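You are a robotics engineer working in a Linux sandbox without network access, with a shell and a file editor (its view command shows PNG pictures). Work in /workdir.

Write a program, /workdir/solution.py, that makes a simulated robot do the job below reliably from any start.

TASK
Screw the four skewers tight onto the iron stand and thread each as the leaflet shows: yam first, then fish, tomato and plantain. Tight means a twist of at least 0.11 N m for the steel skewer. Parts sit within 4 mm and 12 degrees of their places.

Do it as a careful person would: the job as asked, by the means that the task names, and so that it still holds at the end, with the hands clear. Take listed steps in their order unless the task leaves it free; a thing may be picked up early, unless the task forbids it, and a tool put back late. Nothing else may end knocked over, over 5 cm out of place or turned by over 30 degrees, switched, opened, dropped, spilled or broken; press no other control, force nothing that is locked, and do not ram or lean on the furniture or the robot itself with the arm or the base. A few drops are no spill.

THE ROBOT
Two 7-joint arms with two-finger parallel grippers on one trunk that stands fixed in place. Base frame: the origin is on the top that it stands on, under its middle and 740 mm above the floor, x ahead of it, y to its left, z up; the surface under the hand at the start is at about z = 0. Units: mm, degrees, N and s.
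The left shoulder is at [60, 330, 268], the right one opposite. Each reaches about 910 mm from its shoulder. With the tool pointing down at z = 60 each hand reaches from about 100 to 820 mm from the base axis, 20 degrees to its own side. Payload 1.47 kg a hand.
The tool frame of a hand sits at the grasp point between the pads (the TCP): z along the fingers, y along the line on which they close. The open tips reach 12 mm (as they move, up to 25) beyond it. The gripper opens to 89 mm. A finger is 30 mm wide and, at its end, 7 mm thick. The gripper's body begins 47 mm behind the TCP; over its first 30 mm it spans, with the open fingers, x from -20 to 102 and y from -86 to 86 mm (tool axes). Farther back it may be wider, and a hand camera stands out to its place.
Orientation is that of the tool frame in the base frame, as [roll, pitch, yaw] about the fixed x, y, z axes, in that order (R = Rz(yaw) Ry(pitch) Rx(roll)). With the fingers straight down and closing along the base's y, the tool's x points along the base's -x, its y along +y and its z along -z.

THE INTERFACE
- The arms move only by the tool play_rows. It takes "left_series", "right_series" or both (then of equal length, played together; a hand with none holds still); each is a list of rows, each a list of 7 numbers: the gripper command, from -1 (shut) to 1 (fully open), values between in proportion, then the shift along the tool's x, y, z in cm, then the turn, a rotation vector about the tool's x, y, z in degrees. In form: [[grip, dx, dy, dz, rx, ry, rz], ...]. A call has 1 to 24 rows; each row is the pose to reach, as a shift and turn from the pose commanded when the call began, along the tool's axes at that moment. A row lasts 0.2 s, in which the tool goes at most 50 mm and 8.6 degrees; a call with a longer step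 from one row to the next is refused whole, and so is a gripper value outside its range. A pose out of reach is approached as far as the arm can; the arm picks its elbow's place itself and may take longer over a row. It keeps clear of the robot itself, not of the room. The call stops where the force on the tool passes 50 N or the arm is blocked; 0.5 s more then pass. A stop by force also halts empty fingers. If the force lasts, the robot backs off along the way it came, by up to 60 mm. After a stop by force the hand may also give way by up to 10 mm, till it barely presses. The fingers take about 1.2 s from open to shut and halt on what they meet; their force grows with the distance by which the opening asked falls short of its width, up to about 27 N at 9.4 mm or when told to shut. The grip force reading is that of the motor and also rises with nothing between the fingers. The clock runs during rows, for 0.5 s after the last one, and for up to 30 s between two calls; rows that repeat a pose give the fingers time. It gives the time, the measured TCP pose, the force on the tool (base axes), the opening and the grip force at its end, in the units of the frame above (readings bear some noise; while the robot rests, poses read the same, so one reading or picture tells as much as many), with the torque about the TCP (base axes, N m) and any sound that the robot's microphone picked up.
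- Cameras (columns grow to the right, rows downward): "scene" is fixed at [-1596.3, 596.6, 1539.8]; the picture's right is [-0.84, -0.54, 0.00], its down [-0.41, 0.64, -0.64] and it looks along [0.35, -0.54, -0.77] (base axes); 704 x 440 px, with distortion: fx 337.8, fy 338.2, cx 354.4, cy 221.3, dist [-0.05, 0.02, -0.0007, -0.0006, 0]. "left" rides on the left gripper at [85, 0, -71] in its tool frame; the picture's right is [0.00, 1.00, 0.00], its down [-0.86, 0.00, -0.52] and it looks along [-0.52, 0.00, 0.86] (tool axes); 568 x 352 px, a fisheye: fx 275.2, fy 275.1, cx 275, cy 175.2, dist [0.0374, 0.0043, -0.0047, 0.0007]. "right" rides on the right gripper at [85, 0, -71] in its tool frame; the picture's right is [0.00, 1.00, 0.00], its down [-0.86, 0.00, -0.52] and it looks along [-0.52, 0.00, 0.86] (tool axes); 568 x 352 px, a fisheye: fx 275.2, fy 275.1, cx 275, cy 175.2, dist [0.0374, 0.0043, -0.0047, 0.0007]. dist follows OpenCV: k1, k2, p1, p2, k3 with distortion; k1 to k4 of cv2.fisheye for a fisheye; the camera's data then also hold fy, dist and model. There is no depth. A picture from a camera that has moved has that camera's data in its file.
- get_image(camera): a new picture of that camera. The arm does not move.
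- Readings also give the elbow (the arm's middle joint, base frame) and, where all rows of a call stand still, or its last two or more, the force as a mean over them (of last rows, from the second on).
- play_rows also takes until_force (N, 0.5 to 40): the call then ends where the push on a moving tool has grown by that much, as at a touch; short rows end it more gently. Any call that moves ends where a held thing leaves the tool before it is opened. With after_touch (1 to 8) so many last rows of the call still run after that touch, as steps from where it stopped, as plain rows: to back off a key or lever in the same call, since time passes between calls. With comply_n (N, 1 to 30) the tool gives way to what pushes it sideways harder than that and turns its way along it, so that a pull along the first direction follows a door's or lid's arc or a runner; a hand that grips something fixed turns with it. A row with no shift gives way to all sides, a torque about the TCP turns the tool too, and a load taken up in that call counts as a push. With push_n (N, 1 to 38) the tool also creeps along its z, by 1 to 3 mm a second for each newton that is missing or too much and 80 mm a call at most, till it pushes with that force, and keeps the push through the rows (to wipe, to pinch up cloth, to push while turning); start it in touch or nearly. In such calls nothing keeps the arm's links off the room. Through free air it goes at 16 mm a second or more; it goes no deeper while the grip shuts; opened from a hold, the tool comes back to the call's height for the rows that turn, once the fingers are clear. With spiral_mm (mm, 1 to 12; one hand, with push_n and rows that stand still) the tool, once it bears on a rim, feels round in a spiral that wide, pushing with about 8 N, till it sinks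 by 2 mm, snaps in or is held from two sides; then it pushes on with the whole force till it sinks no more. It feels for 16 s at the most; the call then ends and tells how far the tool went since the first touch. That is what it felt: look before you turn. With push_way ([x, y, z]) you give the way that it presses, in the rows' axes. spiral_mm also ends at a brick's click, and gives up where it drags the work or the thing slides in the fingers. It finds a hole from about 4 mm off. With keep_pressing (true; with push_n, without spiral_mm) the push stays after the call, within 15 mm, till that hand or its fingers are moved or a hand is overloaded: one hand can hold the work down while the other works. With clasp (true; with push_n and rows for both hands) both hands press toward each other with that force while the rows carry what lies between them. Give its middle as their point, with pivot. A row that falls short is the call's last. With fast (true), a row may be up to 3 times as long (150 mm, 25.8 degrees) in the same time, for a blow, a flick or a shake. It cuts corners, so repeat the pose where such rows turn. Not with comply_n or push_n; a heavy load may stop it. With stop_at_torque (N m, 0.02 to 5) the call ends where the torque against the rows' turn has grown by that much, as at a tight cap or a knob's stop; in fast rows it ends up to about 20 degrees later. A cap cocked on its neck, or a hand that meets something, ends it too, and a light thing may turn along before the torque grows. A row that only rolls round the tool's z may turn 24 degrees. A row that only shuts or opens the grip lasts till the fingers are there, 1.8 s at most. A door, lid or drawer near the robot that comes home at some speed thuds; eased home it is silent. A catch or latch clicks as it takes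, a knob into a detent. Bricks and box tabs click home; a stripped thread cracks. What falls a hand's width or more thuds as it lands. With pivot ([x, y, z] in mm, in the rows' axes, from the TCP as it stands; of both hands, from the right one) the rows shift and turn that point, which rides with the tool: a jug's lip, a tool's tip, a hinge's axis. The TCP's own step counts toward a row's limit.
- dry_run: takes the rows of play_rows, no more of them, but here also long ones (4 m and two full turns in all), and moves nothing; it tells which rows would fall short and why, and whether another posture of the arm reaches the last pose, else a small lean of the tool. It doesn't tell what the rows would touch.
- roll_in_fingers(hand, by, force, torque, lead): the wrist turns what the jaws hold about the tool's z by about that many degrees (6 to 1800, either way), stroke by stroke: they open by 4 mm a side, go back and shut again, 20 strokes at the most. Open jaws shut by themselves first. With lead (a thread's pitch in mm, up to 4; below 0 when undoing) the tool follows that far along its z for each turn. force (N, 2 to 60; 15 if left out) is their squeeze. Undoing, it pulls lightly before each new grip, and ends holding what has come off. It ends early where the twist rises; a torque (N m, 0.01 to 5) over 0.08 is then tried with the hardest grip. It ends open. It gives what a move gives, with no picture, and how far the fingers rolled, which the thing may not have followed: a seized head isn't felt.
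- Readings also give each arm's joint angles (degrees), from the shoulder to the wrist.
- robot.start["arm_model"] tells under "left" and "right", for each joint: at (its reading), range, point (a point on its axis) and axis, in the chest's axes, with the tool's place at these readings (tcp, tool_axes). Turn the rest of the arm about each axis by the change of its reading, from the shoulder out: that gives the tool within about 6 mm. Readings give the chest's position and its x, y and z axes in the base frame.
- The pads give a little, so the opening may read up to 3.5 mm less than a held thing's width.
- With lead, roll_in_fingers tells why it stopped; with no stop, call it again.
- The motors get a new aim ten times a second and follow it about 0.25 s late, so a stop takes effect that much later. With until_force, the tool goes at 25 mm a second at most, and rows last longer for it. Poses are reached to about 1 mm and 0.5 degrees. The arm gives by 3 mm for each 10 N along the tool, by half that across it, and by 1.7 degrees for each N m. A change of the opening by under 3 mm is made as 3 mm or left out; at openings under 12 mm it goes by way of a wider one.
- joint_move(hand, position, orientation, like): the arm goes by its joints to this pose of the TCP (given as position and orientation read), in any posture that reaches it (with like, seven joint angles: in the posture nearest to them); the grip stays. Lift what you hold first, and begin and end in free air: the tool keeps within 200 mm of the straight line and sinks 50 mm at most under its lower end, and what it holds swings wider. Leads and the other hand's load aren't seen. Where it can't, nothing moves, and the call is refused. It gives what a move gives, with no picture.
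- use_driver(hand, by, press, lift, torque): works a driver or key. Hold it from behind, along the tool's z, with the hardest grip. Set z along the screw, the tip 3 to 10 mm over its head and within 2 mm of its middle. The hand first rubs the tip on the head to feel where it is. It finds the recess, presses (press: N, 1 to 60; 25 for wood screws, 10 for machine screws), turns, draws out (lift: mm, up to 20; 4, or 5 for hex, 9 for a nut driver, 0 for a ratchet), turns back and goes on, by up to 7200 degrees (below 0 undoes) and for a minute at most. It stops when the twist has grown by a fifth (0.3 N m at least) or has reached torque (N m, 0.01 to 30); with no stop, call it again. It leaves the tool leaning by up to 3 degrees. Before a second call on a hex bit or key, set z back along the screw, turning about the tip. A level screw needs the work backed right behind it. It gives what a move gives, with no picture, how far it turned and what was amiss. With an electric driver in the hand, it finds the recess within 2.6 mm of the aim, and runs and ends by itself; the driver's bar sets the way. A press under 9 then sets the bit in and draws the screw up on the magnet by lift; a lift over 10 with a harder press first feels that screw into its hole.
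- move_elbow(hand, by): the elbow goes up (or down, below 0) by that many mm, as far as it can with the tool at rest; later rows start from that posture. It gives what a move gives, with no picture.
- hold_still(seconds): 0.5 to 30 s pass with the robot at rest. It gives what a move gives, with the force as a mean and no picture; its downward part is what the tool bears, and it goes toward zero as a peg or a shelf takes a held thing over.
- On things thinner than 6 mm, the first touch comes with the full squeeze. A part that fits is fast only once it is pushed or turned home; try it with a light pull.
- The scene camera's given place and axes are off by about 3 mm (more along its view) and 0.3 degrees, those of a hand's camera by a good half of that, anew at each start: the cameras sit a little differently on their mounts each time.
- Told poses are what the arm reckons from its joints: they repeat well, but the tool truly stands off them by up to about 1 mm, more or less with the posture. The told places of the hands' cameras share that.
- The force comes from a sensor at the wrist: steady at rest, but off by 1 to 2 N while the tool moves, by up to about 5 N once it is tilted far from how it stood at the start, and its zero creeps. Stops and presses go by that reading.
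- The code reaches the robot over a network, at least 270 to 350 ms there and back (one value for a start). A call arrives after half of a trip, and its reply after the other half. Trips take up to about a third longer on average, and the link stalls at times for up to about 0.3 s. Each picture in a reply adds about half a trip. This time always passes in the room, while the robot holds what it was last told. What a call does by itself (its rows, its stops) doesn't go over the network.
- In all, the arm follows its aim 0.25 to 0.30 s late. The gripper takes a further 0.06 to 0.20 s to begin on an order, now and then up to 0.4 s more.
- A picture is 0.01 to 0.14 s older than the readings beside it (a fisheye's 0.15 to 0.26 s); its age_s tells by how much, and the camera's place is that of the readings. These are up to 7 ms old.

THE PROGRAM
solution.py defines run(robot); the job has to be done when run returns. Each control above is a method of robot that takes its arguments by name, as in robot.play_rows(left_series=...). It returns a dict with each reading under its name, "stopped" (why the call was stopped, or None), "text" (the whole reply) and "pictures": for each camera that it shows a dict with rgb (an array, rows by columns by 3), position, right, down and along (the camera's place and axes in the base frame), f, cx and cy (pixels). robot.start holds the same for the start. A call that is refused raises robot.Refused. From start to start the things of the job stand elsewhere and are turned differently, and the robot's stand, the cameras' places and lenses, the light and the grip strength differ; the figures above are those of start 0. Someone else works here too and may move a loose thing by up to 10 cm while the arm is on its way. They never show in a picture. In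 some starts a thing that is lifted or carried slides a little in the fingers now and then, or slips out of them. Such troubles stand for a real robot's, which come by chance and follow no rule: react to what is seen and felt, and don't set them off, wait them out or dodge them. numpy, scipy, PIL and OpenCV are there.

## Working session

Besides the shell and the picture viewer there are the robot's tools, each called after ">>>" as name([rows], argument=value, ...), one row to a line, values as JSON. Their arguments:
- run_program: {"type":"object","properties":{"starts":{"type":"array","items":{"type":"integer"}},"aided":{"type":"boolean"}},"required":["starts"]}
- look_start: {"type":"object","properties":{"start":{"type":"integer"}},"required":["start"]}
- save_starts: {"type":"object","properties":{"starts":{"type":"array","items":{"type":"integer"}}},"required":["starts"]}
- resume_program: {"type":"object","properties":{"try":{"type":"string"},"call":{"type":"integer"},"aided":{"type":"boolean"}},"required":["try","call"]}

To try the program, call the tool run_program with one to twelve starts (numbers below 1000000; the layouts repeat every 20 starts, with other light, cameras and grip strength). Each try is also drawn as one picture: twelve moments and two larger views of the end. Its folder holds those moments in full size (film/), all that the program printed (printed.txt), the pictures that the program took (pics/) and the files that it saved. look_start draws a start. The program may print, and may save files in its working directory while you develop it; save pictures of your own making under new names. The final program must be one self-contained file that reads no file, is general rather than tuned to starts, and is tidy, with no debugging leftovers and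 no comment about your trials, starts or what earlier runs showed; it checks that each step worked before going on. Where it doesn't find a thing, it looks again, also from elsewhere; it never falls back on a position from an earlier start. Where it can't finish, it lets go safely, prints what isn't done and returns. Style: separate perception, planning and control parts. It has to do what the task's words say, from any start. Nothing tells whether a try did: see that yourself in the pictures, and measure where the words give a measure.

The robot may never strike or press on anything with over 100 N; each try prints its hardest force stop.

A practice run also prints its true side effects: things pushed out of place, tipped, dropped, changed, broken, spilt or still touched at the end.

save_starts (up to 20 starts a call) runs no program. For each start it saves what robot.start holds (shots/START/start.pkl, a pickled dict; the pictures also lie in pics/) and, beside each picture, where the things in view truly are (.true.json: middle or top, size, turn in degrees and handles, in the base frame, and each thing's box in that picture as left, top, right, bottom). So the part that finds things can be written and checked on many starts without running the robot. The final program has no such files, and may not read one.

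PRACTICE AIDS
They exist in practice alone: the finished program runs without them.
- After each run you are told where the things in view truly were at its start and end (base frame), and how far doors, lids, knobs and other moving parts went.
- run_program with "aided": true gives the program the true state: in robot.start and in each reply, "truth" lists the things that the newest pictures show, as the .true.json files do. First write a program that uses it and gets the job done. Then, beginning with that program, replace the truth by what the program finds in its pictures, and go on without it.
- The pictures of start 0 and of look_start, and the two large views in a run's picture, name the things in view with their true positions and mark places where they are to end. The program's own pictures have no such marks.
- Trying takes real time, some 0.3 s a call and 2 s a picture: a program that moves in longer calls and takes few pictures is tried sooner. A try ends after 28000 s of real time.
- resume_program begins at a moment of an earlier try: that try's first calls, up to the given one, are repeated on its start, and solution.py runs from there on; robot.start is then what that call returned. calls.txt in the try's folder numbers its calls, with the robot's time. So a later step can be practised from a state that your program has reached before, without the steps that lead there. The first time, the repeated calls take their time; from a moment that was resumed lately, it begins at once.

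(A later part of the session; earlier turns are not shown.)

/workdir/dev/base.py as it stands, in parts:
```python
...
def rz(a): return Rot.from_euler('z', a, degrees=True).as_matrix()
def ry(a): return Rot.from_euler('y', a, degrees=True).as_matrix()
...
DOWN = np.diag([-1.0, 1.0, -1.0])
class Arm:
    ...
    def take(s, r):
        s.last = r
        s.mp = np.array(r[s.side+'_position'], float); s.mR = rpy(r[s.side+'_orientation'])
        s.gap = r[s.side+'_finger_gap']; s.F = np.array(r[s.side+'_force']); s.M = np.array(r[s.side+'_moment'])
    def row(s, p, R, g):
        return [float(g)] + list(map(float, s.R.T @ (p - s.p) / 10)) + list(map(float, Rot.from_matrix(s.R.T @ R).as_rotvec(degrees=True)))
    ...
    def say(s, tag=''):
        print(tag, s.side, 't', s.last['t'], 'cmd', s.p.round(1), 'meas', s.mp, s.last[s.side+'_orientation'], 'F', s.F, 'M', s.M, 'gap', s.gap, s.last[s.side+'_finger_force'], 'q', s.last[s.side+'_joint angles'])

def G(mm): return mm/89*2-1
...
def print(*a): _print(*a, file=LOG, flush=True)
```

View /workdir/pics/m1.png

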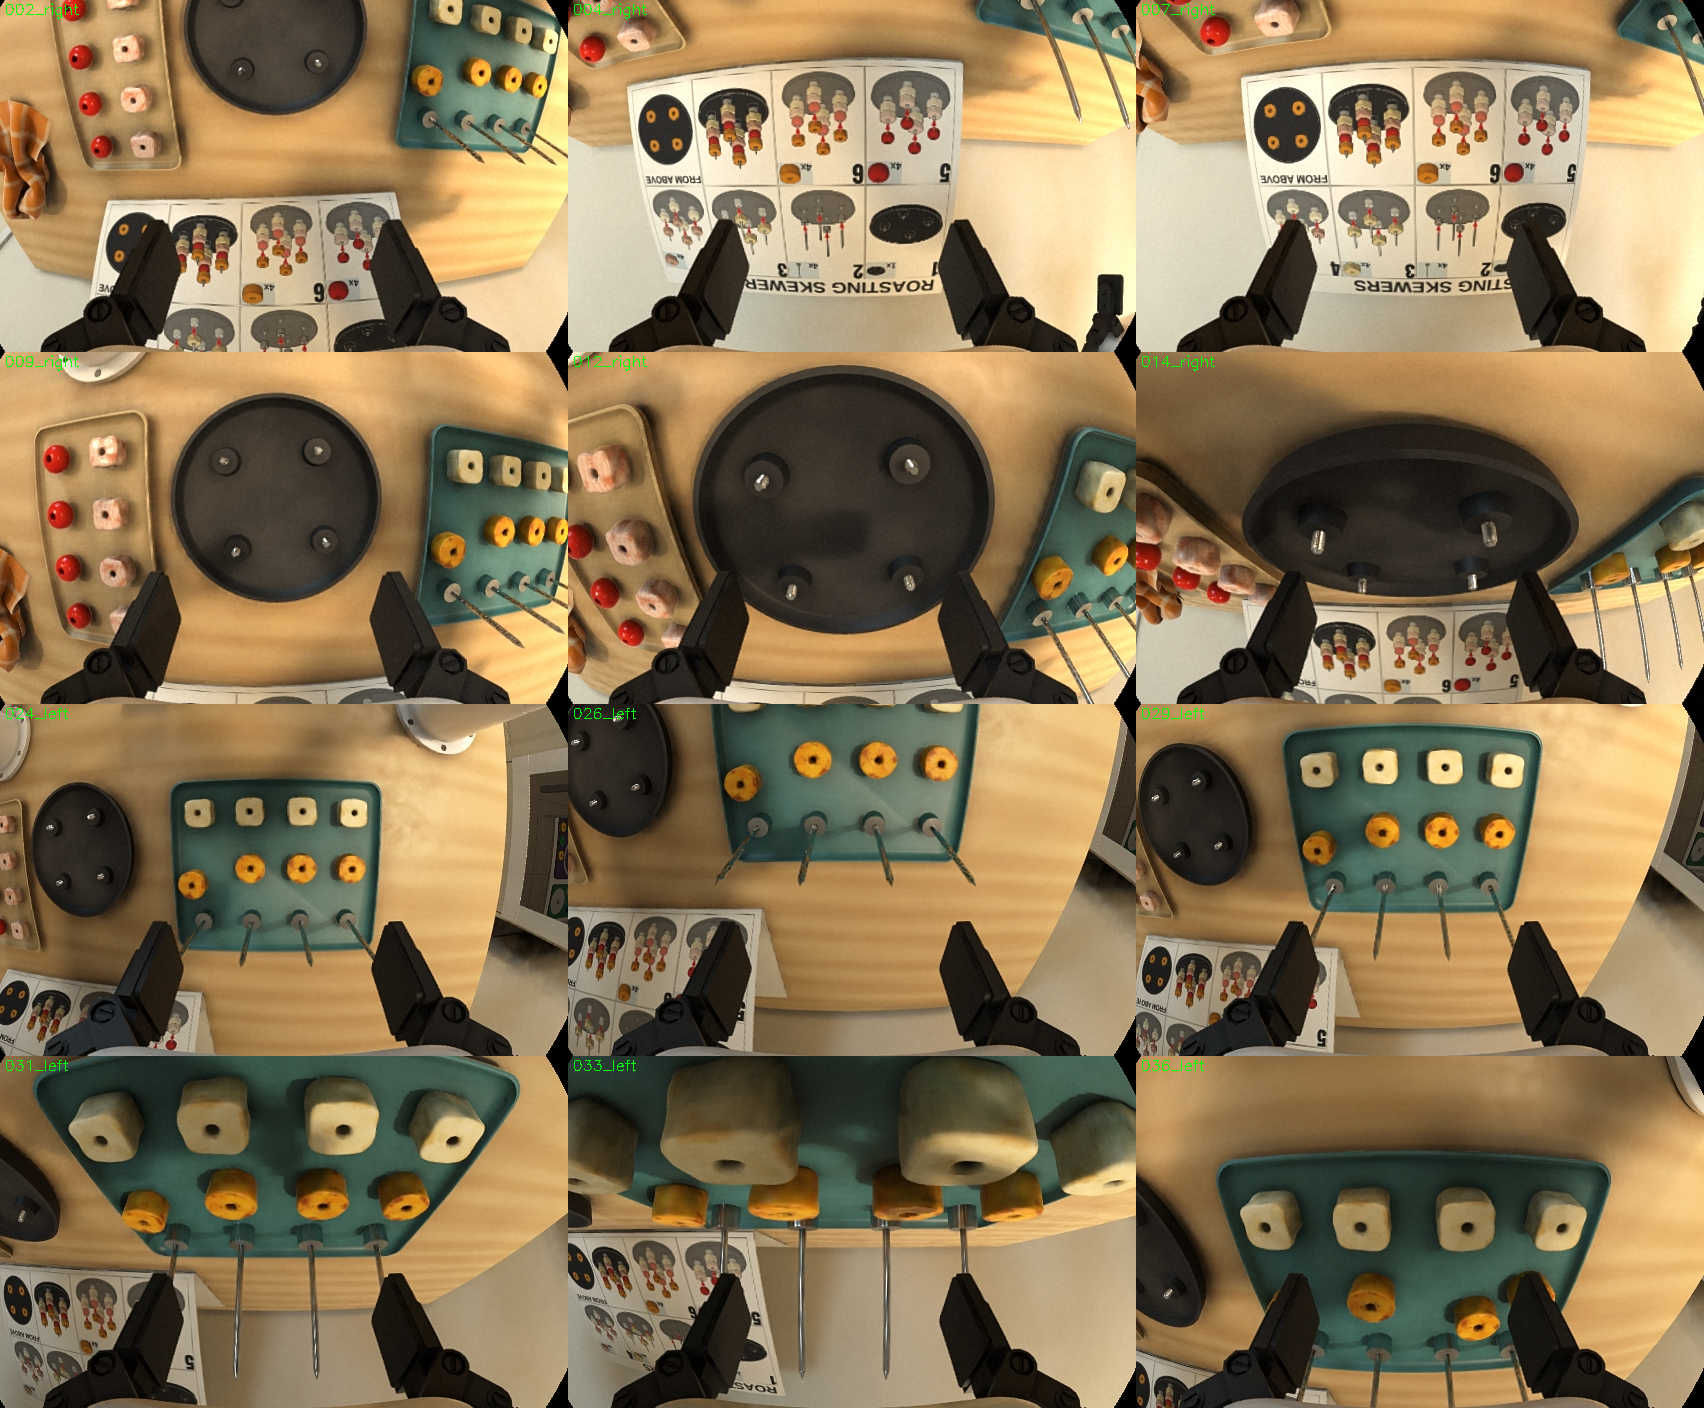

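View /workdir/pics/m2.png

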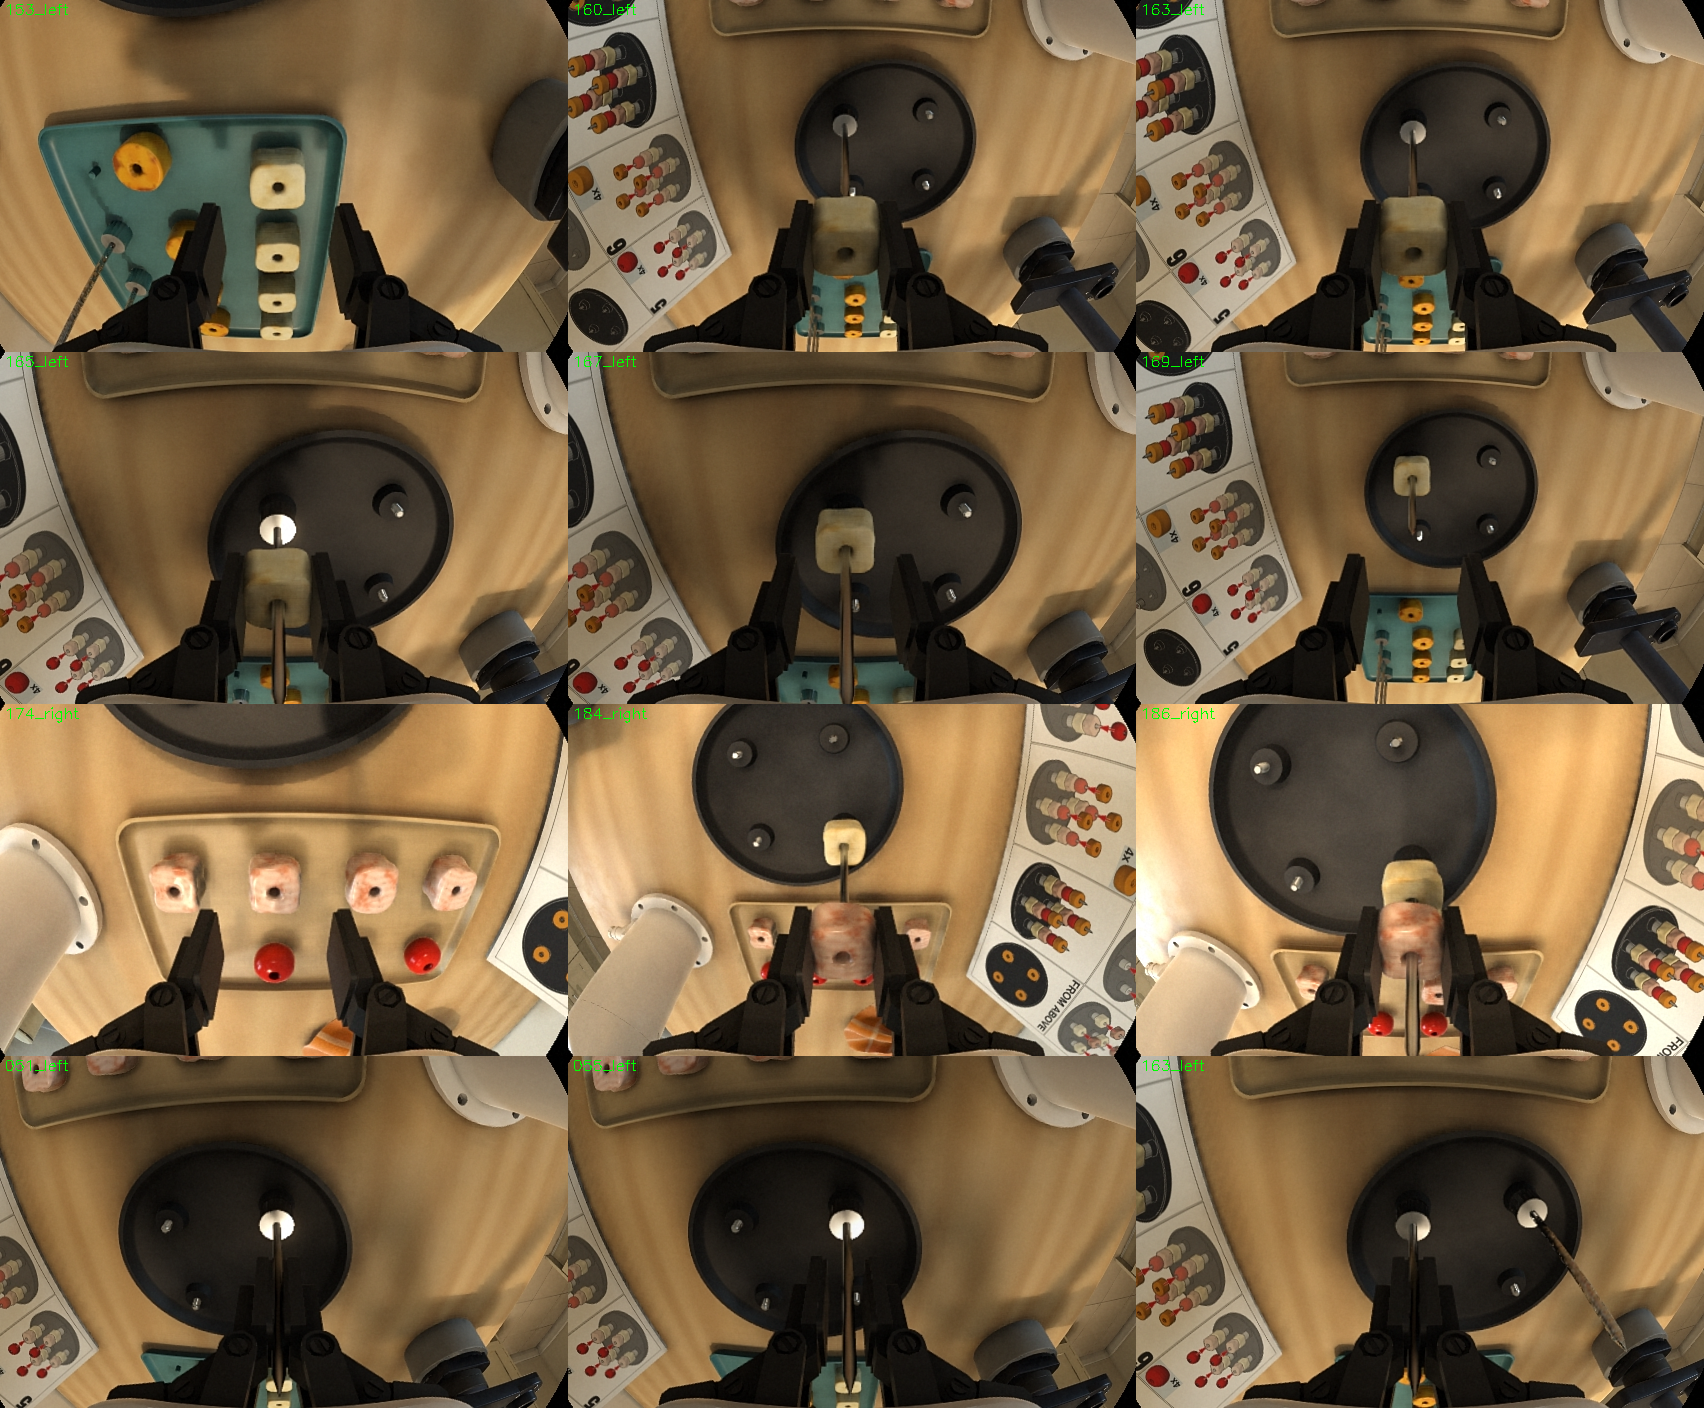

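```bash
cd /workdir; tail -50 runs/012_start0/log.txt | cut -c1-200; head -30 runs/012_start0/calls.txt | cut -c1-200; cat runs/011_start0/log.txt | cut -c1-260 | head -30; cat runs/012_start0/solution.py | wc
```

```text
settle [[-1.3, -0.9, 0.2], [-0.3, -0.1, -0.9], [0.6, 0.4, 0.3], [-0.4, -0.2, 0.2]]
shut left t 166.6 cmd [335.9  85.4  94.8] meas [337.3  86.2  94.7] [179.9, 0.0, -90.0] F [0.5 0.2 0. ] M [-0.03  0.11  0.  ] gap 4.9 24.9 q [35.7, -5.9, 5.7, 148.1, 1.1, 37.8, -49.5]
settle [[-1.2, -0.6, -0.5], [0.2, -0.0, -0.5], [0.1, -0.0, -0.5], [0.0, -0.2, 1.1]]
STOPPED stopped in row 5 (left hand): the force on the tool changed by as much as was asked; the commanded pose now lies on the row's line, as far along as the tool got
off 4 at [  0.3   3.3 116.8] dF [-0.1 -0.3  0.8] [([247.0, -154.0], -84.0)]
settle [[-0.2, -0.7, -0.3], [-0.4, 0.2, 0.1], [0.5, 0.4, 0.3], [-0.6, -0.0, 0.5]]
STOPPED stopped in row 5 (left hand): the force on the tool changed by as much as was asked; the commanded pose now lies on the row's line, as far along as the tool got
off 3 at [ -0.3   2.9 116.6] dF [-0.4 -0.1  0.9] [([247.0, -154.0], -84.0)]
settle [[-0.2, 0.1, 0.0]]
STOPPED stopped in row 5 (left hand): the force on the tool changed by as much as was asked; the commanded pose now lies on the row's line, as far along as the tool got
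off 2.5 at [ -0.    2.4 116.6] dF [ 0.  -0.2  1.3] [([247.0, -154.0], -84.0)]
settle [[0.1, -1.1, -0.7], [0.3, 0.4, 0.7], [-0.5, -0.2, -0.3], [0.6, 0.6, 0.1]]
STOPPED stopped in row 5 (left hand): the force on the tool changed by as much as was asked; the commanded pose now lies on the row's line, as far along as the tool got
off 2 at [  0.9   1.7 115.5] dF [ 0.  -0.3  0.2] [([247.0, -154.0], -84.0)]
settle [[0.1, 0.1, -0.1]]
STOPPED stopped in row 7 (left hand): the force on the tool changed by as much as was asked; the commanded pose now lies on the row's line, as far along as the tool got
off 1.5 at [  0.4   1.2 109.6] dF [ 1.4 -4.2 -1.8] [([247.0, -153.0], -84.0)]
PIC on
PIC free
F [ 2.  -1.8  0.1]
turn 260 [ 290.8 -188.1  110.1] F [ 4.9 -1.2  0.1] M [-0.14 -0.09  0.02] None [([247.0, -153.0], -84.0)]
F [ 0.1 -0.1 -0.1]
F [ 2.1 -1.4  0.2]
turn 260 [ 290.3 -187.9  109.6] F [ 4.1 -0.5  0. ] M [-0.15 -0.09  0.  ] None [([247.0, -153.0], -84.0)]
F [0.1 0.  0.3]
F [ 1.6 -2.3  0.3]
turn 260 [ 290.5 -188.   109.1] F [ 4.  -0.1  0.3] M [-0.03  0.03  0.02] None [([247.0, -153.0], -84.0)]
F [0.2 0.  0.2]
F [ 2.  -1.4  0.3]
turn 260 [ 290.6 -187.9  108.4] F [ 4.3 -1.6  0.3] M [-0.14 -0.07  0.01] None [([247.0, -153.0], -84.0)]
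F [0.2 0.4 0.1]
F [ 2.1 -1.7  0.3]
turn 260 [ 288.2 -187.2  108.4] F [0.2 2.9 1.1] M [-0.03  0.   -0.03] None [([247.0, -153.0], -84.0)]
F [0.3 0.  0.2]
settle [[0.4, -0.9, -0.9], [0.5, -0.9, -1.0], [-0.3, 0.0, -0.0], [-0.3, 0.0, -0.2]]
low left t 271.6 cmd [ 289.5 -182.9   45.1] meas [ 289.4 -181.6   46.9] [-179.9, -44.7, -85.2] F [0.1 0.1 0.6] M [ 0.1   0.03 -0.02] gap 36.0 0.1 q [49.8, 26.6, 16.7, 120.3, 131.8, 11.6, -152.2]
shut phi 95.0 Mz -0.01 axis -0.016 F [ 0.9 -0.2  0.1] [] [([247.0, -153.0], -84.0)]
 phi 93.2 Mz 0.08 axis 0.064 F [2.2 1.  0.1] [] [([247.0, -153.0], -84.0)]
 phi 91.2 Mz 0.10 axis 0.083 F [2.4 1.2 0. ] [] [([247.0, -153.0], -84.0)]
 phi 89.2 Mz 0.11 axis 0.092 F [2.6 1.7 0.1] [] [([247.0, -153.0], -84.0)]
 phi 87.3 Mz 0.13 axis 0.110 F [ 2.9  1.2 -0.4] [] [([247.0, -153.0], -84.0)]
 phi 85.4 Mz 0.14 axis 0.117 F [ 3.3  1.3 -0.1] [] [([247.0, -153.0], -84.0)]
 phi 82.6 Mz 0.17 axis 0.151 F [2.9 0.9 0. ] [] [([247.0, -153.0], -84.0)]
 phi 79.4 Mz 0.24 axis 0.226 F [ 2.3  1.4 -0.2] [] [([247.0, -153.0], -84.0)]
 phi 76.5 Mz 0.17 axis 0.165 F [0.9 0.5 0. ] [] [([247.0, -153.0], -84.0)]
 phi 73.4 Mz 0.17 axis 0.172 F [-0.5 -0.4 -0.2] [] [([247.0, -153.0], -84.0)]
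 phi 70.5 Mz 0.18 axis 0.184 F [-0.5  0.2  0.1] [] [([247.0, -153.0], -84.0)]
 phi 65.1 Mz 0.12 axis 0.123 F [-0.2  0.7  0.3] [] [([247.0, -153.0], -84.0)]
 phi 60.4 Mz 0.14 axis 0.136 F [1.4 1.5 0. ] [] [([247.0, -153.0], -84.0)]
open phi 59.9 Mz 0.05 axis 0.051 F [ 0.   0.3 -0.4] [] [([247.0, -153.0], -84.0)]
1 3.5 s play_rows
2 7.0 s play_rows
3 8.4 s play_rows
4 9.4 s play_rows
5 10.5 s play_rows
6 11.5 s play_rows
7 12.6 s play_rows
8 14.4 s play_rows
9 15.7 s play_rows
10 18.1 s play_rows
11 19.3 s play_rows
12 20.4 s play_rows
13 21.4 s play_rows
14 22.4 s play_rows
15 23.4 s play_rows
16 25.2 s play_rows
17 26.3 s play_rows
18 27.6 s play_rows
19 28.6 s play_rows
20 29.6 s play_rows
21 30.6 s play_rows
22 31.6 s play_rows
23 33.5 s play_rows
24 34.5 s play_rows
25 35.6 s play_rows
26 36.7 s play_rows
27 38.5 s play_rows
28 39.5 s play_rows
29 40.6 s play_rows
30 41.7 s play_rows
 left t 212.2 cmd [ 280. -100.  220.] meas [279.1 -99.7 219.9] [-179.9, -0.1, -90.2] F [0.4 0.1 0.2] M [0.02 0.05 0.  ] gap 50.0 0.0 q [9.5, 4.7, 54.9, 115.0, -4.5, 62.2, -23.8]
PIC above
[([209.0, 203.0, 15.0], -90.0, 0), ([209.0, 145.0, 15.0], -90.0, 0), ([209.0, 87.0, 15.0], -90.0, 0), ([209.0, 29.0, 15.0], -90.0, 0)]
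down left t 218.6 cmd [209.  29.  31.] meas [209.1  29.2  31.5] [-179.8, 0.0, -90.1] F [0.1 0.1 0.3] M [0.   0.01 0.  ] gap 50.0 0.0 q [2.3, -0.3, 61.6, 156.6, 0.4, 23.5, -26.6]
grip 1 left t 220.0 cmd [209.  29.  31.] meas [209.1  29.3  31.5] [-179.8, 0.0, -90.1] F [-0.1  0.1  0.3] M [-0.01 -0.01  0.  ] gap 30.8 1.7 q [2.3, -0.4, 61.5, 156.6, 0.4, 23.5, -26.6]
[]
grip 4 left t 221.4 cmd [209.  29.  31.] meas [209.1  29.2  31.6] [-179.8, 0.0, -90.1] F [-0.1  0.3  0.7] M [-0.03  0.    0.  ] gap 29.5 7.0 q [2.3, -0.4, 61.5, 156.6, 0.5, 23.5, -26.6]
[]
grip 7 left t 222.6 cmd [209.  29.  31.] meas [209.3  28.4  31.4] [-179.8, 0.0, -90.1] F [-0.1  0.7  4.8] M [0.04 0.06 0.  ] gap 29.2 11.9 q [2.2, -0.2, 61.5, 156.5, -0.1, 23.5, -26.3]
[]
up left t 224.3 cmd [209.  29. 185.] meas [208.7  28.8 184.5] [-179.9, -0.1, -90.0] F [ 0.4  0.1 -0.4] M [ 0.    0.06 -0.01] gap 29.2 11.4 q [17.4, -32.1, 43.0, 146.2, 24.5, 60.7, -46.8]
PIC over
PIC over
on left t 232.5 cmd [ 289.7 -188.6   98. ] meas [ 290.1 -188.4   98.1] [-179.8, 0.0, -90.1] F [0.1 0.1 0. ] M [0.   0.01 0.  ] gap 29.2 11.9 q [25.9, 37.0, 48.0, 101.7, -32.7, 56.2, -3.0]
[]
PIC on
[]
PIC off
[([209.0, 203.0, 15.0], -90.0, 0), ([209.0, 145.0, 15.0], -90.0, 0), ([209.0, 87.0, 15.0], -90.0, 0), ([290.0, -189.0, 43.0], -90.0, 0)]
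PIC after
PIC above
[([198.0, -312.0, 15.0], -90.0, 0), ([256.0, -312.0, 15.0], -90.0, 0), ([314.0, -312.0, 15.0], -90.0, 0), ([372.0, -312.0, 15.0], -90.0, 0)]
down right t 248.9 cmd [ 256. -312.   31.] meas [ 255.9 -312.6   31. ] [-179.9, 0.0, 90.1] F [ 0.2 -0.3  0.4] M [0.03 0.01 0.01] gap 50.0 0.0 q [30.8, -35.4, -44.5, 181.0, -45.4, 34.8, -58.2]
grip 1 right t 250.3 cmd [ 256. -312.   31.] meas [ 255.9 -312.5   31.1] [180.0, 0.0, 90.1] F [ 0.2 -0.1  0.2] M [0.   0.01 0.  ] gap 28.8 2.4 q [30.7, -35.5, -44.5, 181.0, -45.4, 34.8, -58.2]
[]
grip 4 right t 251.6 cmd [ 256. -312.   31.] meas [ 256.  -312.5   31.1] [180.0, -0.1, 90.1] F [ 0.  -0.2  0.4] M [ 0.02 -0.01  0.  ] gap 28.1 8.3 q [30.7, -35.5, -44.5, 181.0, -45.4, 34.8, -58.3]
[]
grip 7 right t 252.8 cmd [ 256. -312.   31.] meas [ 255.8 -312.5   31.1] [-179.9, -0.1, 90.1] F [ 0.  -0.3  0.6] M [0.04 0.01 0.01] gap 27.5 14.8 q [30.7, -35.6, -44.5, 181.0, -45.4, 34.9, -58.3]
[]
up right t 254.5 cmd [ 256. -312.  185.] meas [ 255.4 -312.9  184.6] [-179.9, 0.0, 90.1] F [-0.1  0.1 -0.2] M [-0.02 -0.04  0.01] gap 27.5 14.6 q [35.9, -66.9, -26.4, 166.3, -24.6, 79.3, -60.4]
     97     715    5447
```

```bash
cd /workdir; cat > dev/aided1.py <<'E'
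META = []
def run(robot):
    try: job(robot)
    finally: json.dump(META, open('meta.json', 'w'))

def job(robot):
    L, R = Arm(robot, 'left'), Arm(robot, 'right')
    S = {'truth': robot.start['truth']}
    def things(n): return [t for t in S['truth'] if n in t['name']]
    def extra(r): return [l[:80] for l in r['text'].split('\n') if not l.startswith(('left', 'right', 'chest', 't:'))]
    def note(r, tag):
        old = S['truth']; S['truth'] = r['truth']
        for t in r['truth']:
            if not any(o['name'] == t['name'] and np.linalg.norm(np.subtract(o['centre'], t['centre'])) < 2.5 for o in old):
                print('   new/moved', tag, t['name'], t['centre'], t['yaw'], t['tilt'])
    def shot(a, tag, **kw):
        r = robot.get_image(camera=a.side); note(r, tag)
        META.append(dict(tag=tag, side=a.side, p=a.mp.tolist(), R=a.mR.tolist(), gap=a.gap, q=a.last[a.side + '_joint angles'], truth=[{k: t[k] for k in ('name', 'centre', 'yaw', 'tilt')} for t in r['truth']], **kw))
    def go(a, *x, **k):
        r = a.go(*x, **k); e = extra(r)
        if e and not r['stopped']: print('   EXTRA', e)
        d = np.linalg.norm(a.p - a.mp); ang = Rot.from_matrix(a.R.T @ a.mR).magnitude() * 57.3
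        if d > 3 or ang > 1.5: a.say('SHORT %.1f %.1f' % (d, ang))
        return r
    def settle(a, p, off=np.zeros(3), tol=0.6):
        for i in range(3):
            e = p - (a.mp + a.mR @ off); 
            if np.hypot(*e[:2]) < tol: break
            go(a, a.p + e * [0.8, 0.8, 0])
        return (a.mp + a.mR @ off - p).round(1)
    def stand():
        t = things('stand')[0]; y = (t['yaw'] + 45) % 90 - 45
        c = np.array(t['centre'][:2] + [0])
        return c, y, [c + rz(y + a) @ [55, 0, 0] for a in (225, 315, 135, 45)]
    def turn(by, g, dz=0):
        n = int(np.ceil(abs(by) / 23))
        rows = [[g, 0, 0, 0, 0, 0, 0]] + [L.row(L.p + [0, 0, -dz * (i + 1) / n], L.R, g)[:4] + [0, 0, by * (i + 1) / n] for i in range(n)]
        r = robot.play_rows(left_series=rows); L.take(r); L.grip = g
        L.p, L.R = L.p + [0, 0, -dz], L.R @ rz(by)
        if g == -1 or r['stopped']: print('  turn', by, L.mp, 'F', L.F, 'M', L.M, 'gap', L.gap, r['stopped'], extra(r))
    print('stand', stand()[:2])
    PL, PR = [300, 300, 240], [330, -470, 260]
    go(L, [275, 130, 240], DOWN); shot(L, 'survey')
    go(R, [275, -370, 240], DOWN); shot(R, 'survey')
    c = stand()[0]
    go(L, PL)
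    go(R, c + [0, 0, 220], DOWN); shot(R, 'cal')
    go(R, c + [0, 0, 130], DOWN); shot(R, 'cal')
    go(R, c + [0, 0, 130], rz(-90) @ DOWN); shot(R, 'cal')
    go(R, c + [0, 0, 130], rz(-175) @ DOWN); shot(R, 'cal'); R.say('cal')
    go(R, c + [0, 0, 220], rz(-90) @ DOWN); shot(R, 'cal')
    go(R, PR)
    go(L, c + [0, 0, 220], DOWN); shot(L, 'cal')
    go(L, c + [0, 0, 130], DOWN); shot(L, 'cal')
    go(L, c + [0, 0, 130], rz(90) @ DOWN); shot(L, 'cal')
    go(L, c + [0, 0, 130], rz(175) @ DOWN); shot(L, 'cal'); L.say('cal')
    go(L, c + [0, 0, 220], rz(90) @ DOWN); shot(L, 'cal')
    yams = sorted([t['centre'] for t in robot.start['truth'] if 'yam' in t['name']], key=lambda p: p[1]); yams = np.array(yams)
    u = (yams[-1] - yams[0]); u /= np.linalg.norm(u); v = np.array([u[1], -u[0], 0]); m = yams.mean(0) * [1, 1, 0]
    pegs = [m + v * 128 + u * k for k in (-87, -29, 29, 87)]
    for i, P in enumerate(pegs):
        Y = rz(90) @ DOWN
        go(L, P + [0, 0, 175], Y, grip=G(30)); shot(L, 'skewer_hover', at=P.tolist())
        r = go(L, P + [0, 0, 95], step=15); e = settle(L, P + [0, 0, 95]); shot(L, 'skewer_low', at=P.tolist())
        go(L, grip=-1); print('skewer', i, 'err', e, 'gap', L.gap, 'F', L.F, L.last['left_finger_force'], 't', L.last['t'])
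        if L.gap < 3: print('NO SKEWER'); go(L, P + [0, 0, 175], grip=G(30)); continue
        off = L.mR.T @ (P + [0, 0, 4] - L.mp); off[1] = 0
        go(L, P + [0, 0, 175])
        A = stand()[2][i]
        go(L, A + [0, 0, 175]); shot(L, 'skewer_held', at=A.tolist(), off=off.tolist()); print('  gap', L.gap)
        if L.gap < 3: print('LOST SKEWER'); continue
        A = stand()[2][i]
        ok = False
        for dx, dy in [(0, 0), (1.5, 0), (-1.5, 0), (0, 1.5), (0, -1.5), (3, 0), (-3, 0), (0, 3), (0, -3)]:
            T = A + [dx, dy, 31]
            go(L, T - Y @ off, Y, step=15); e = settle(L, T, off)
            if dx == dy == 0: shot(L, 'skewer_over', at=A.tolist(), off=off.tolist())
            F0 = L.F
            go(L, L.p - [0, 0, 15], step=2, until_force=2.5); print('  try', dx, dy, e, 'foot', (L.mp + L.mR @ off - A).round(1), 'dF', (L.F - F0).round(1))
            if (L.mp + L.mR @ off)[2] < 21.5: ok = True; break
            go(L, L.p + [0, 0, 5])
        if not ok: print('NO INSERT'); return
        go(L, grip=G(16)); go(L, A + [0, 0, 110], Y); shot(L, 'skewer_free', at=A.tolist()); turn(-150, G(16))
        for k in range(5):
            turn(260, -1)
            if k < 4: turn(-260, G(16), dz=0.72)
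        go(L, grip=G(20)); go(L, A + [0, 0, 185]); turn(-110, G(36))
        C = np.array([-15, 0, 25.])
        def pose(phi, z):
            Ro = rz(phi) @ ry(45) @ DOWN
            return A + [0, 0, z] - Ro @ C, Ro
        A = stand()[2][i]
        phi = 88
        go(L, *pose(phi, 165)); shot(L, 'tilt_high', at=A.tolist()); go(L, *pose(phi, 50), step=20); shot(L, 'tilt_mid', at=A.tolist())
        go(L, *pose(phi, 18.5), step=5, until_force=4); e = settle(L, A + [0, 0, 18.5], C); L.say('  low ' + str(e)); d = L.p - pose(phi, 18.5)[0]
        F0, M0 = L.F, L.M; out = []
        def tq():
            F, M = L.F - F0, L.M - M0
            return M[2] + np.cross((L.mp - A) / 1000, F)[2]
        go(L, grip=-1); out.append((round(tq(), 3), L.gap, L.last['left_finger_force']))
        for ph in (82, 79, 76, 73, 70, 67, 64):
            p, Ro = pose(ph, 18.5); go(L, p + d, Ro, astep=2); out.append((ph, round(tq(), 3), (L.F - F0).round(1).tolist()))
            if tq() > 0.17: break
        go(L, grip=G(36)); out.append(round(tq(), 3)); print('  tight', out)
        go(L, L.p + [0, 0, 150]); go(L, A + [0, 0, 200], Y); L.say('  up')
    shot(L, 'mounted')
    for name, a, w, yaw0, zr in (('yam', L, 31, 90, 100), ('fish', R, 29, -90, 100), ('tomato', R, 30, -90, 104), ('plantain', L, 33, 90, 128)):
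        for i in range(4):
            for attempt in range(2):
                c = stand()[0]
                cand = [t for t in things(name) if t['centre'][2] < 22 and t['tilt'] < 10 and np.linalg.norm(np.subtract(t['centre'][:2], c[:2])) > 95]
                if not cand: print('none left', name); break
                t = min(cand, key=lambda t: np.linalg.norm(np.subtract(t['centre'][:2], c[:2])))
                for look in range(3):
                    P = np.array(t['centre'][:2] + [0]); dyaw = (t['yaw'] + 45) % 90 - 45 if name in ('yam', 'fish') else 0
                    Y = rz(yaw0 + dyaw) @ DOWN
                    if look == 0: go(a, P + [0, 0, 180], Y, grip=G(w + 15))
                    go(a, P + [0, 0, 70], Y); shot(a, 'hover', name=name, at=P.tolist())
                    t = min(things(name), key=lambda t: np.linalg.norm(np.subtract(t['centre'], P + [0, 0, 15])))
                    if np.linalg.norm(np.subtract(t['centre'][:2], P[:2])) < 2: break
                r = go(a, P + [0, 0, 31], step=5, until_force=4); shot(a, 'around', name=name, at=P.tolist())
                if r['stopped']: a.say('hit')
                go(a, grip=G(w - 2.5)); print(name, i, 'gap', a.gap, a.last[a.side + '_finger_force'], 'F', a.F, 't', a.last['t'])
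                off = a.mR.T @ (P + [0, 0, 4] - a.mp); off[1] = 0
                go(a, P + [0, 0, 180])
                c, sy, studs = stand(); A = studs[i]; Y = rz(yaw0 + sy) @ DOWN
                go(a, A + [0, 0, 176], Y); shot(a, 'held', name=name, at=A.tolist(), off=off.tolist())
                t = min(things(name), key=lambda t: np.linalg.norm(t['centre'] - a.mp))
                rel = a.mR.T @ (t['centre'] - a.mp)
                print('  gap', a.gap, a.last[a.side + '_finger_force'], 'rel', rel.round(1), t['tilt'])
                if a.gap < w - 2.3 and np.linalg.norm(rel) > 45 or a.last[a.side + '_finger_force'] < 1: print('LOST', name); shot(a, 'lost'); continue
                if np.linalg.norm(rel) < 45: off = rel * [1, 0, 1] + [0, 0, 11]
                A = stand()[2][i]
                go(a, A + [0, 0, 148] - Y @ off); e = settle(a, A + [0, 0, 148], off, 0.9); F0 = a.F
                r = go(a, a.p - [0, 0, 22], step=2.5, until_force=2.5); s1 = r['stopped']; F1 = a.F - F0
                r = go(a, [a.p[0], a.p[1], zr], step=10); print('  placed', e, 'dF', F1.round(1), (a.F - F0).round(1), bool(s1), bool(r['stopped']))
                go(a, grip=G(w + 9), hold=1); go(a, A + [0, 0, 180]); shot(a, 'after', name=name, at=A.tolist())
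                break
        if name == 'yam': go(L, PL)
        if name == 'tomato': go(R, PR)
    go(L, [275, 100, 240], DOWN); shot(L, 'end'); print('t', L.last['t'])
E
cat dev/base.py dev/aided1.py > solution.py
```

```text
(no output)
```

>>> run_program(starts=[111,109], aided=true)

```text
start 111: the program ran to its end; ended at 758 s after 435 calls; force stops 0; side effects: none; picture: runs/013_start111/film.png
truly, at the start (base frame, mm): iron skewer stand middle [365.0, -196.0, 13.0], turned -84.0 degrees; yam chunk middle [259.0, 152.0, 15.0], turned -90.0 degrees; fish chunk middle [246.0, -364.0, 15.0], turned -93.0 degrees; cherry tomato middle [243.0, -430.0, 17.0], turned -93.0 degrees; plantain chunk middle [323.0, 152.0, 14.0], turned -90.0 degrees; yam chunk middle [259.0, 94.0, 15.0], turned -90.0 degrees; fish chunk middle [304.0, -367.0, 15.0], turned -93.0 degrees; cherry tomato middle [301.0, -433.0, 17.0], turned -93.0 degrees; plantain chunk middle [323.0, 94.0, 14.0], turned -90.0 degrees; yam chunk middle [259.0, 36.0, 15.0], turned -90.0 degrees; fish chunk middle [362.0, -369.0, 15.0], turned -93.0 degrees; cherry tomato middle [359.0, -435.0, 17.0], turned -93.0 degrees; plantain chunk middle [323.0, 36.0, 14.0], turned -90.0 degrees; yam chunk middle [259.0, -22.0, 15.0], turned -90.0 degrees; fish chunk middle [420.0, -372.0, 15.0], turned -93.0 degrees; cherry tomato middle [417.0, -438.0, 17.0], turned -93.0 degrees
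truly, at the end (base frame, mm): iron skewer stand middle [365.0, -195.0, 13.0], turned -84.0 degrees; yam chunk middle [400.0, -152.0, 43.0], turned -85.0 degrees; fish chunk middle [399.0, -152.0, 65.0], turned -89.0 degrees; cherry tomato middle [399.0, -152.0, 88.0], turned -87.0 degrees; plantain chunk middle [323.0, -160.0, 110.0], turned -84.0 degrees; yam chunk middle [322.0, -161.0, 43.0], turned -88.0 degrees; fish chunk middle [407.0, -230.0, 65.0], turned -86.0 degrees; cherry tomato middle [408.0, -230.0, 88.0], turned -88.0 degrees; plantain chunk middle [408.0, -230.0, 110.0], turned -84.0 degrees; yam chunk middle [408.0, -230.0, 43.0], turned -84.0 degrees; fish chunk middle [331.0, -239.0, 65.0], turned -83.0 degrees; cherry tomato middle [330.0, -238.0, 88.0], turned -91.0 degrees; plantain chunk middle [331.0, -238.0, 110.0], turned -84.0 degrees; yam chunk middle [330.0, -239.0, 43.0], turned -87.0 degrees; fish chunk middle [322.0, -160.0, 65.0], turned -84.0 degrees; cherry tomato middle [322.0, -161.0, 88.0], turned -90.0 degrees

start 109: the program ran to its end; ended at 865 s after 524 calls; force stops 0; side effects: none; picture: runs/013_start109/film.png
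truly, at the start (base frame, mm): iron skewer stand middle [248.0, -93.0, 13.0], turned -83.0 degrees; yam chunk middle [209.0, 252.0, 15.0], turned -90.0 degrees; fish chunk middle [198.0, -262.0, 15.0], turned -90.0 degrees; cherry tomato middle [198.0, -328.0, 17.0], turned -90.0 degrees; plantain chunk middle [273.0, 252.0, 14.0], turned -90.0 degrees; yam chunk middle [209.0, 194.0, 15.0], turned -90.0 degrees; fish chunk middle [256.0, -262.0, 15.0], turned -90.0 degrees; cherry tomato middle [256.0, -328.0, 17.0], turned -90.0 degrees; plantain chunk middle [273.0, 194.0, 14.0], turned -90.0 degrees; yam chunk middle [209.0, 136.0, 15.0], turned -90.0 degrees; fish chunk middle [314.0, -262.0, 15.0], turned -90.0 degrees; cherry tomato middle [314.0, -328.0, 17.0], turned -90.0 degrees; plantain chunk middle [273.0, 136.0, 14.0], turned -90.0 degrees; yam chunk middle [209.0, 78.0, 15.0], turned -90.0 degrees; fish chunk middle [372.0, -262.0, 15.0], turned -90.0 degrees; cherry tomato middle [372.0, -328.0, 17.0], turned -90.0 degrees
truly, at the end (base frame, mm): iron skewer stand middle [247.0, -93.0, 13.0], turned -84.0 degrees; yam chunk middle [207.0, 253.0, 15.0], turned -90.0 degrees; fish chunk middle [198.0, -262.0, 15.0], turned -90.0 degrees; cherry tomato middle [198.0, -328.0, 17.0], turned -90.0 degrees; plantain chunk middle [271.0, 253.0, 14.0], turned -90.0 degrees; yam chunk middle [204.0, -57.0, 43.0], turned -84.0 degrees; fish chunk middle [213.0, -135.0, 65.0], turned -84.0 degrees; cherry tomato middle [256.0, -328.0, 17.0], turned -90.0 degrees; plantain chunk middle [271.0, 195.0, 14.0], turned -90.0 degrees; yam chunk middle [290.0, -128.0, 43.0], turned -84.0 degrees; fish chunk middle [314.0, -262.0, 15.0], turned -90.0 degrees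; cherry tomato middle [314.0, -328.0, 17.0], turned -90.0 degrees; plantain chunk middle [271.0, 137.0, 14.0], turned -90.0 degrees; yam chunk middle [212.0, -136.0, 43.0], turned -84.0 degrees; fish chunk middle [372.0, -262.0, 15.0], turned -90.0 degrees; cherry tomato middle [372.0, -328.0, 17.0], turned -90.0 degrees
```

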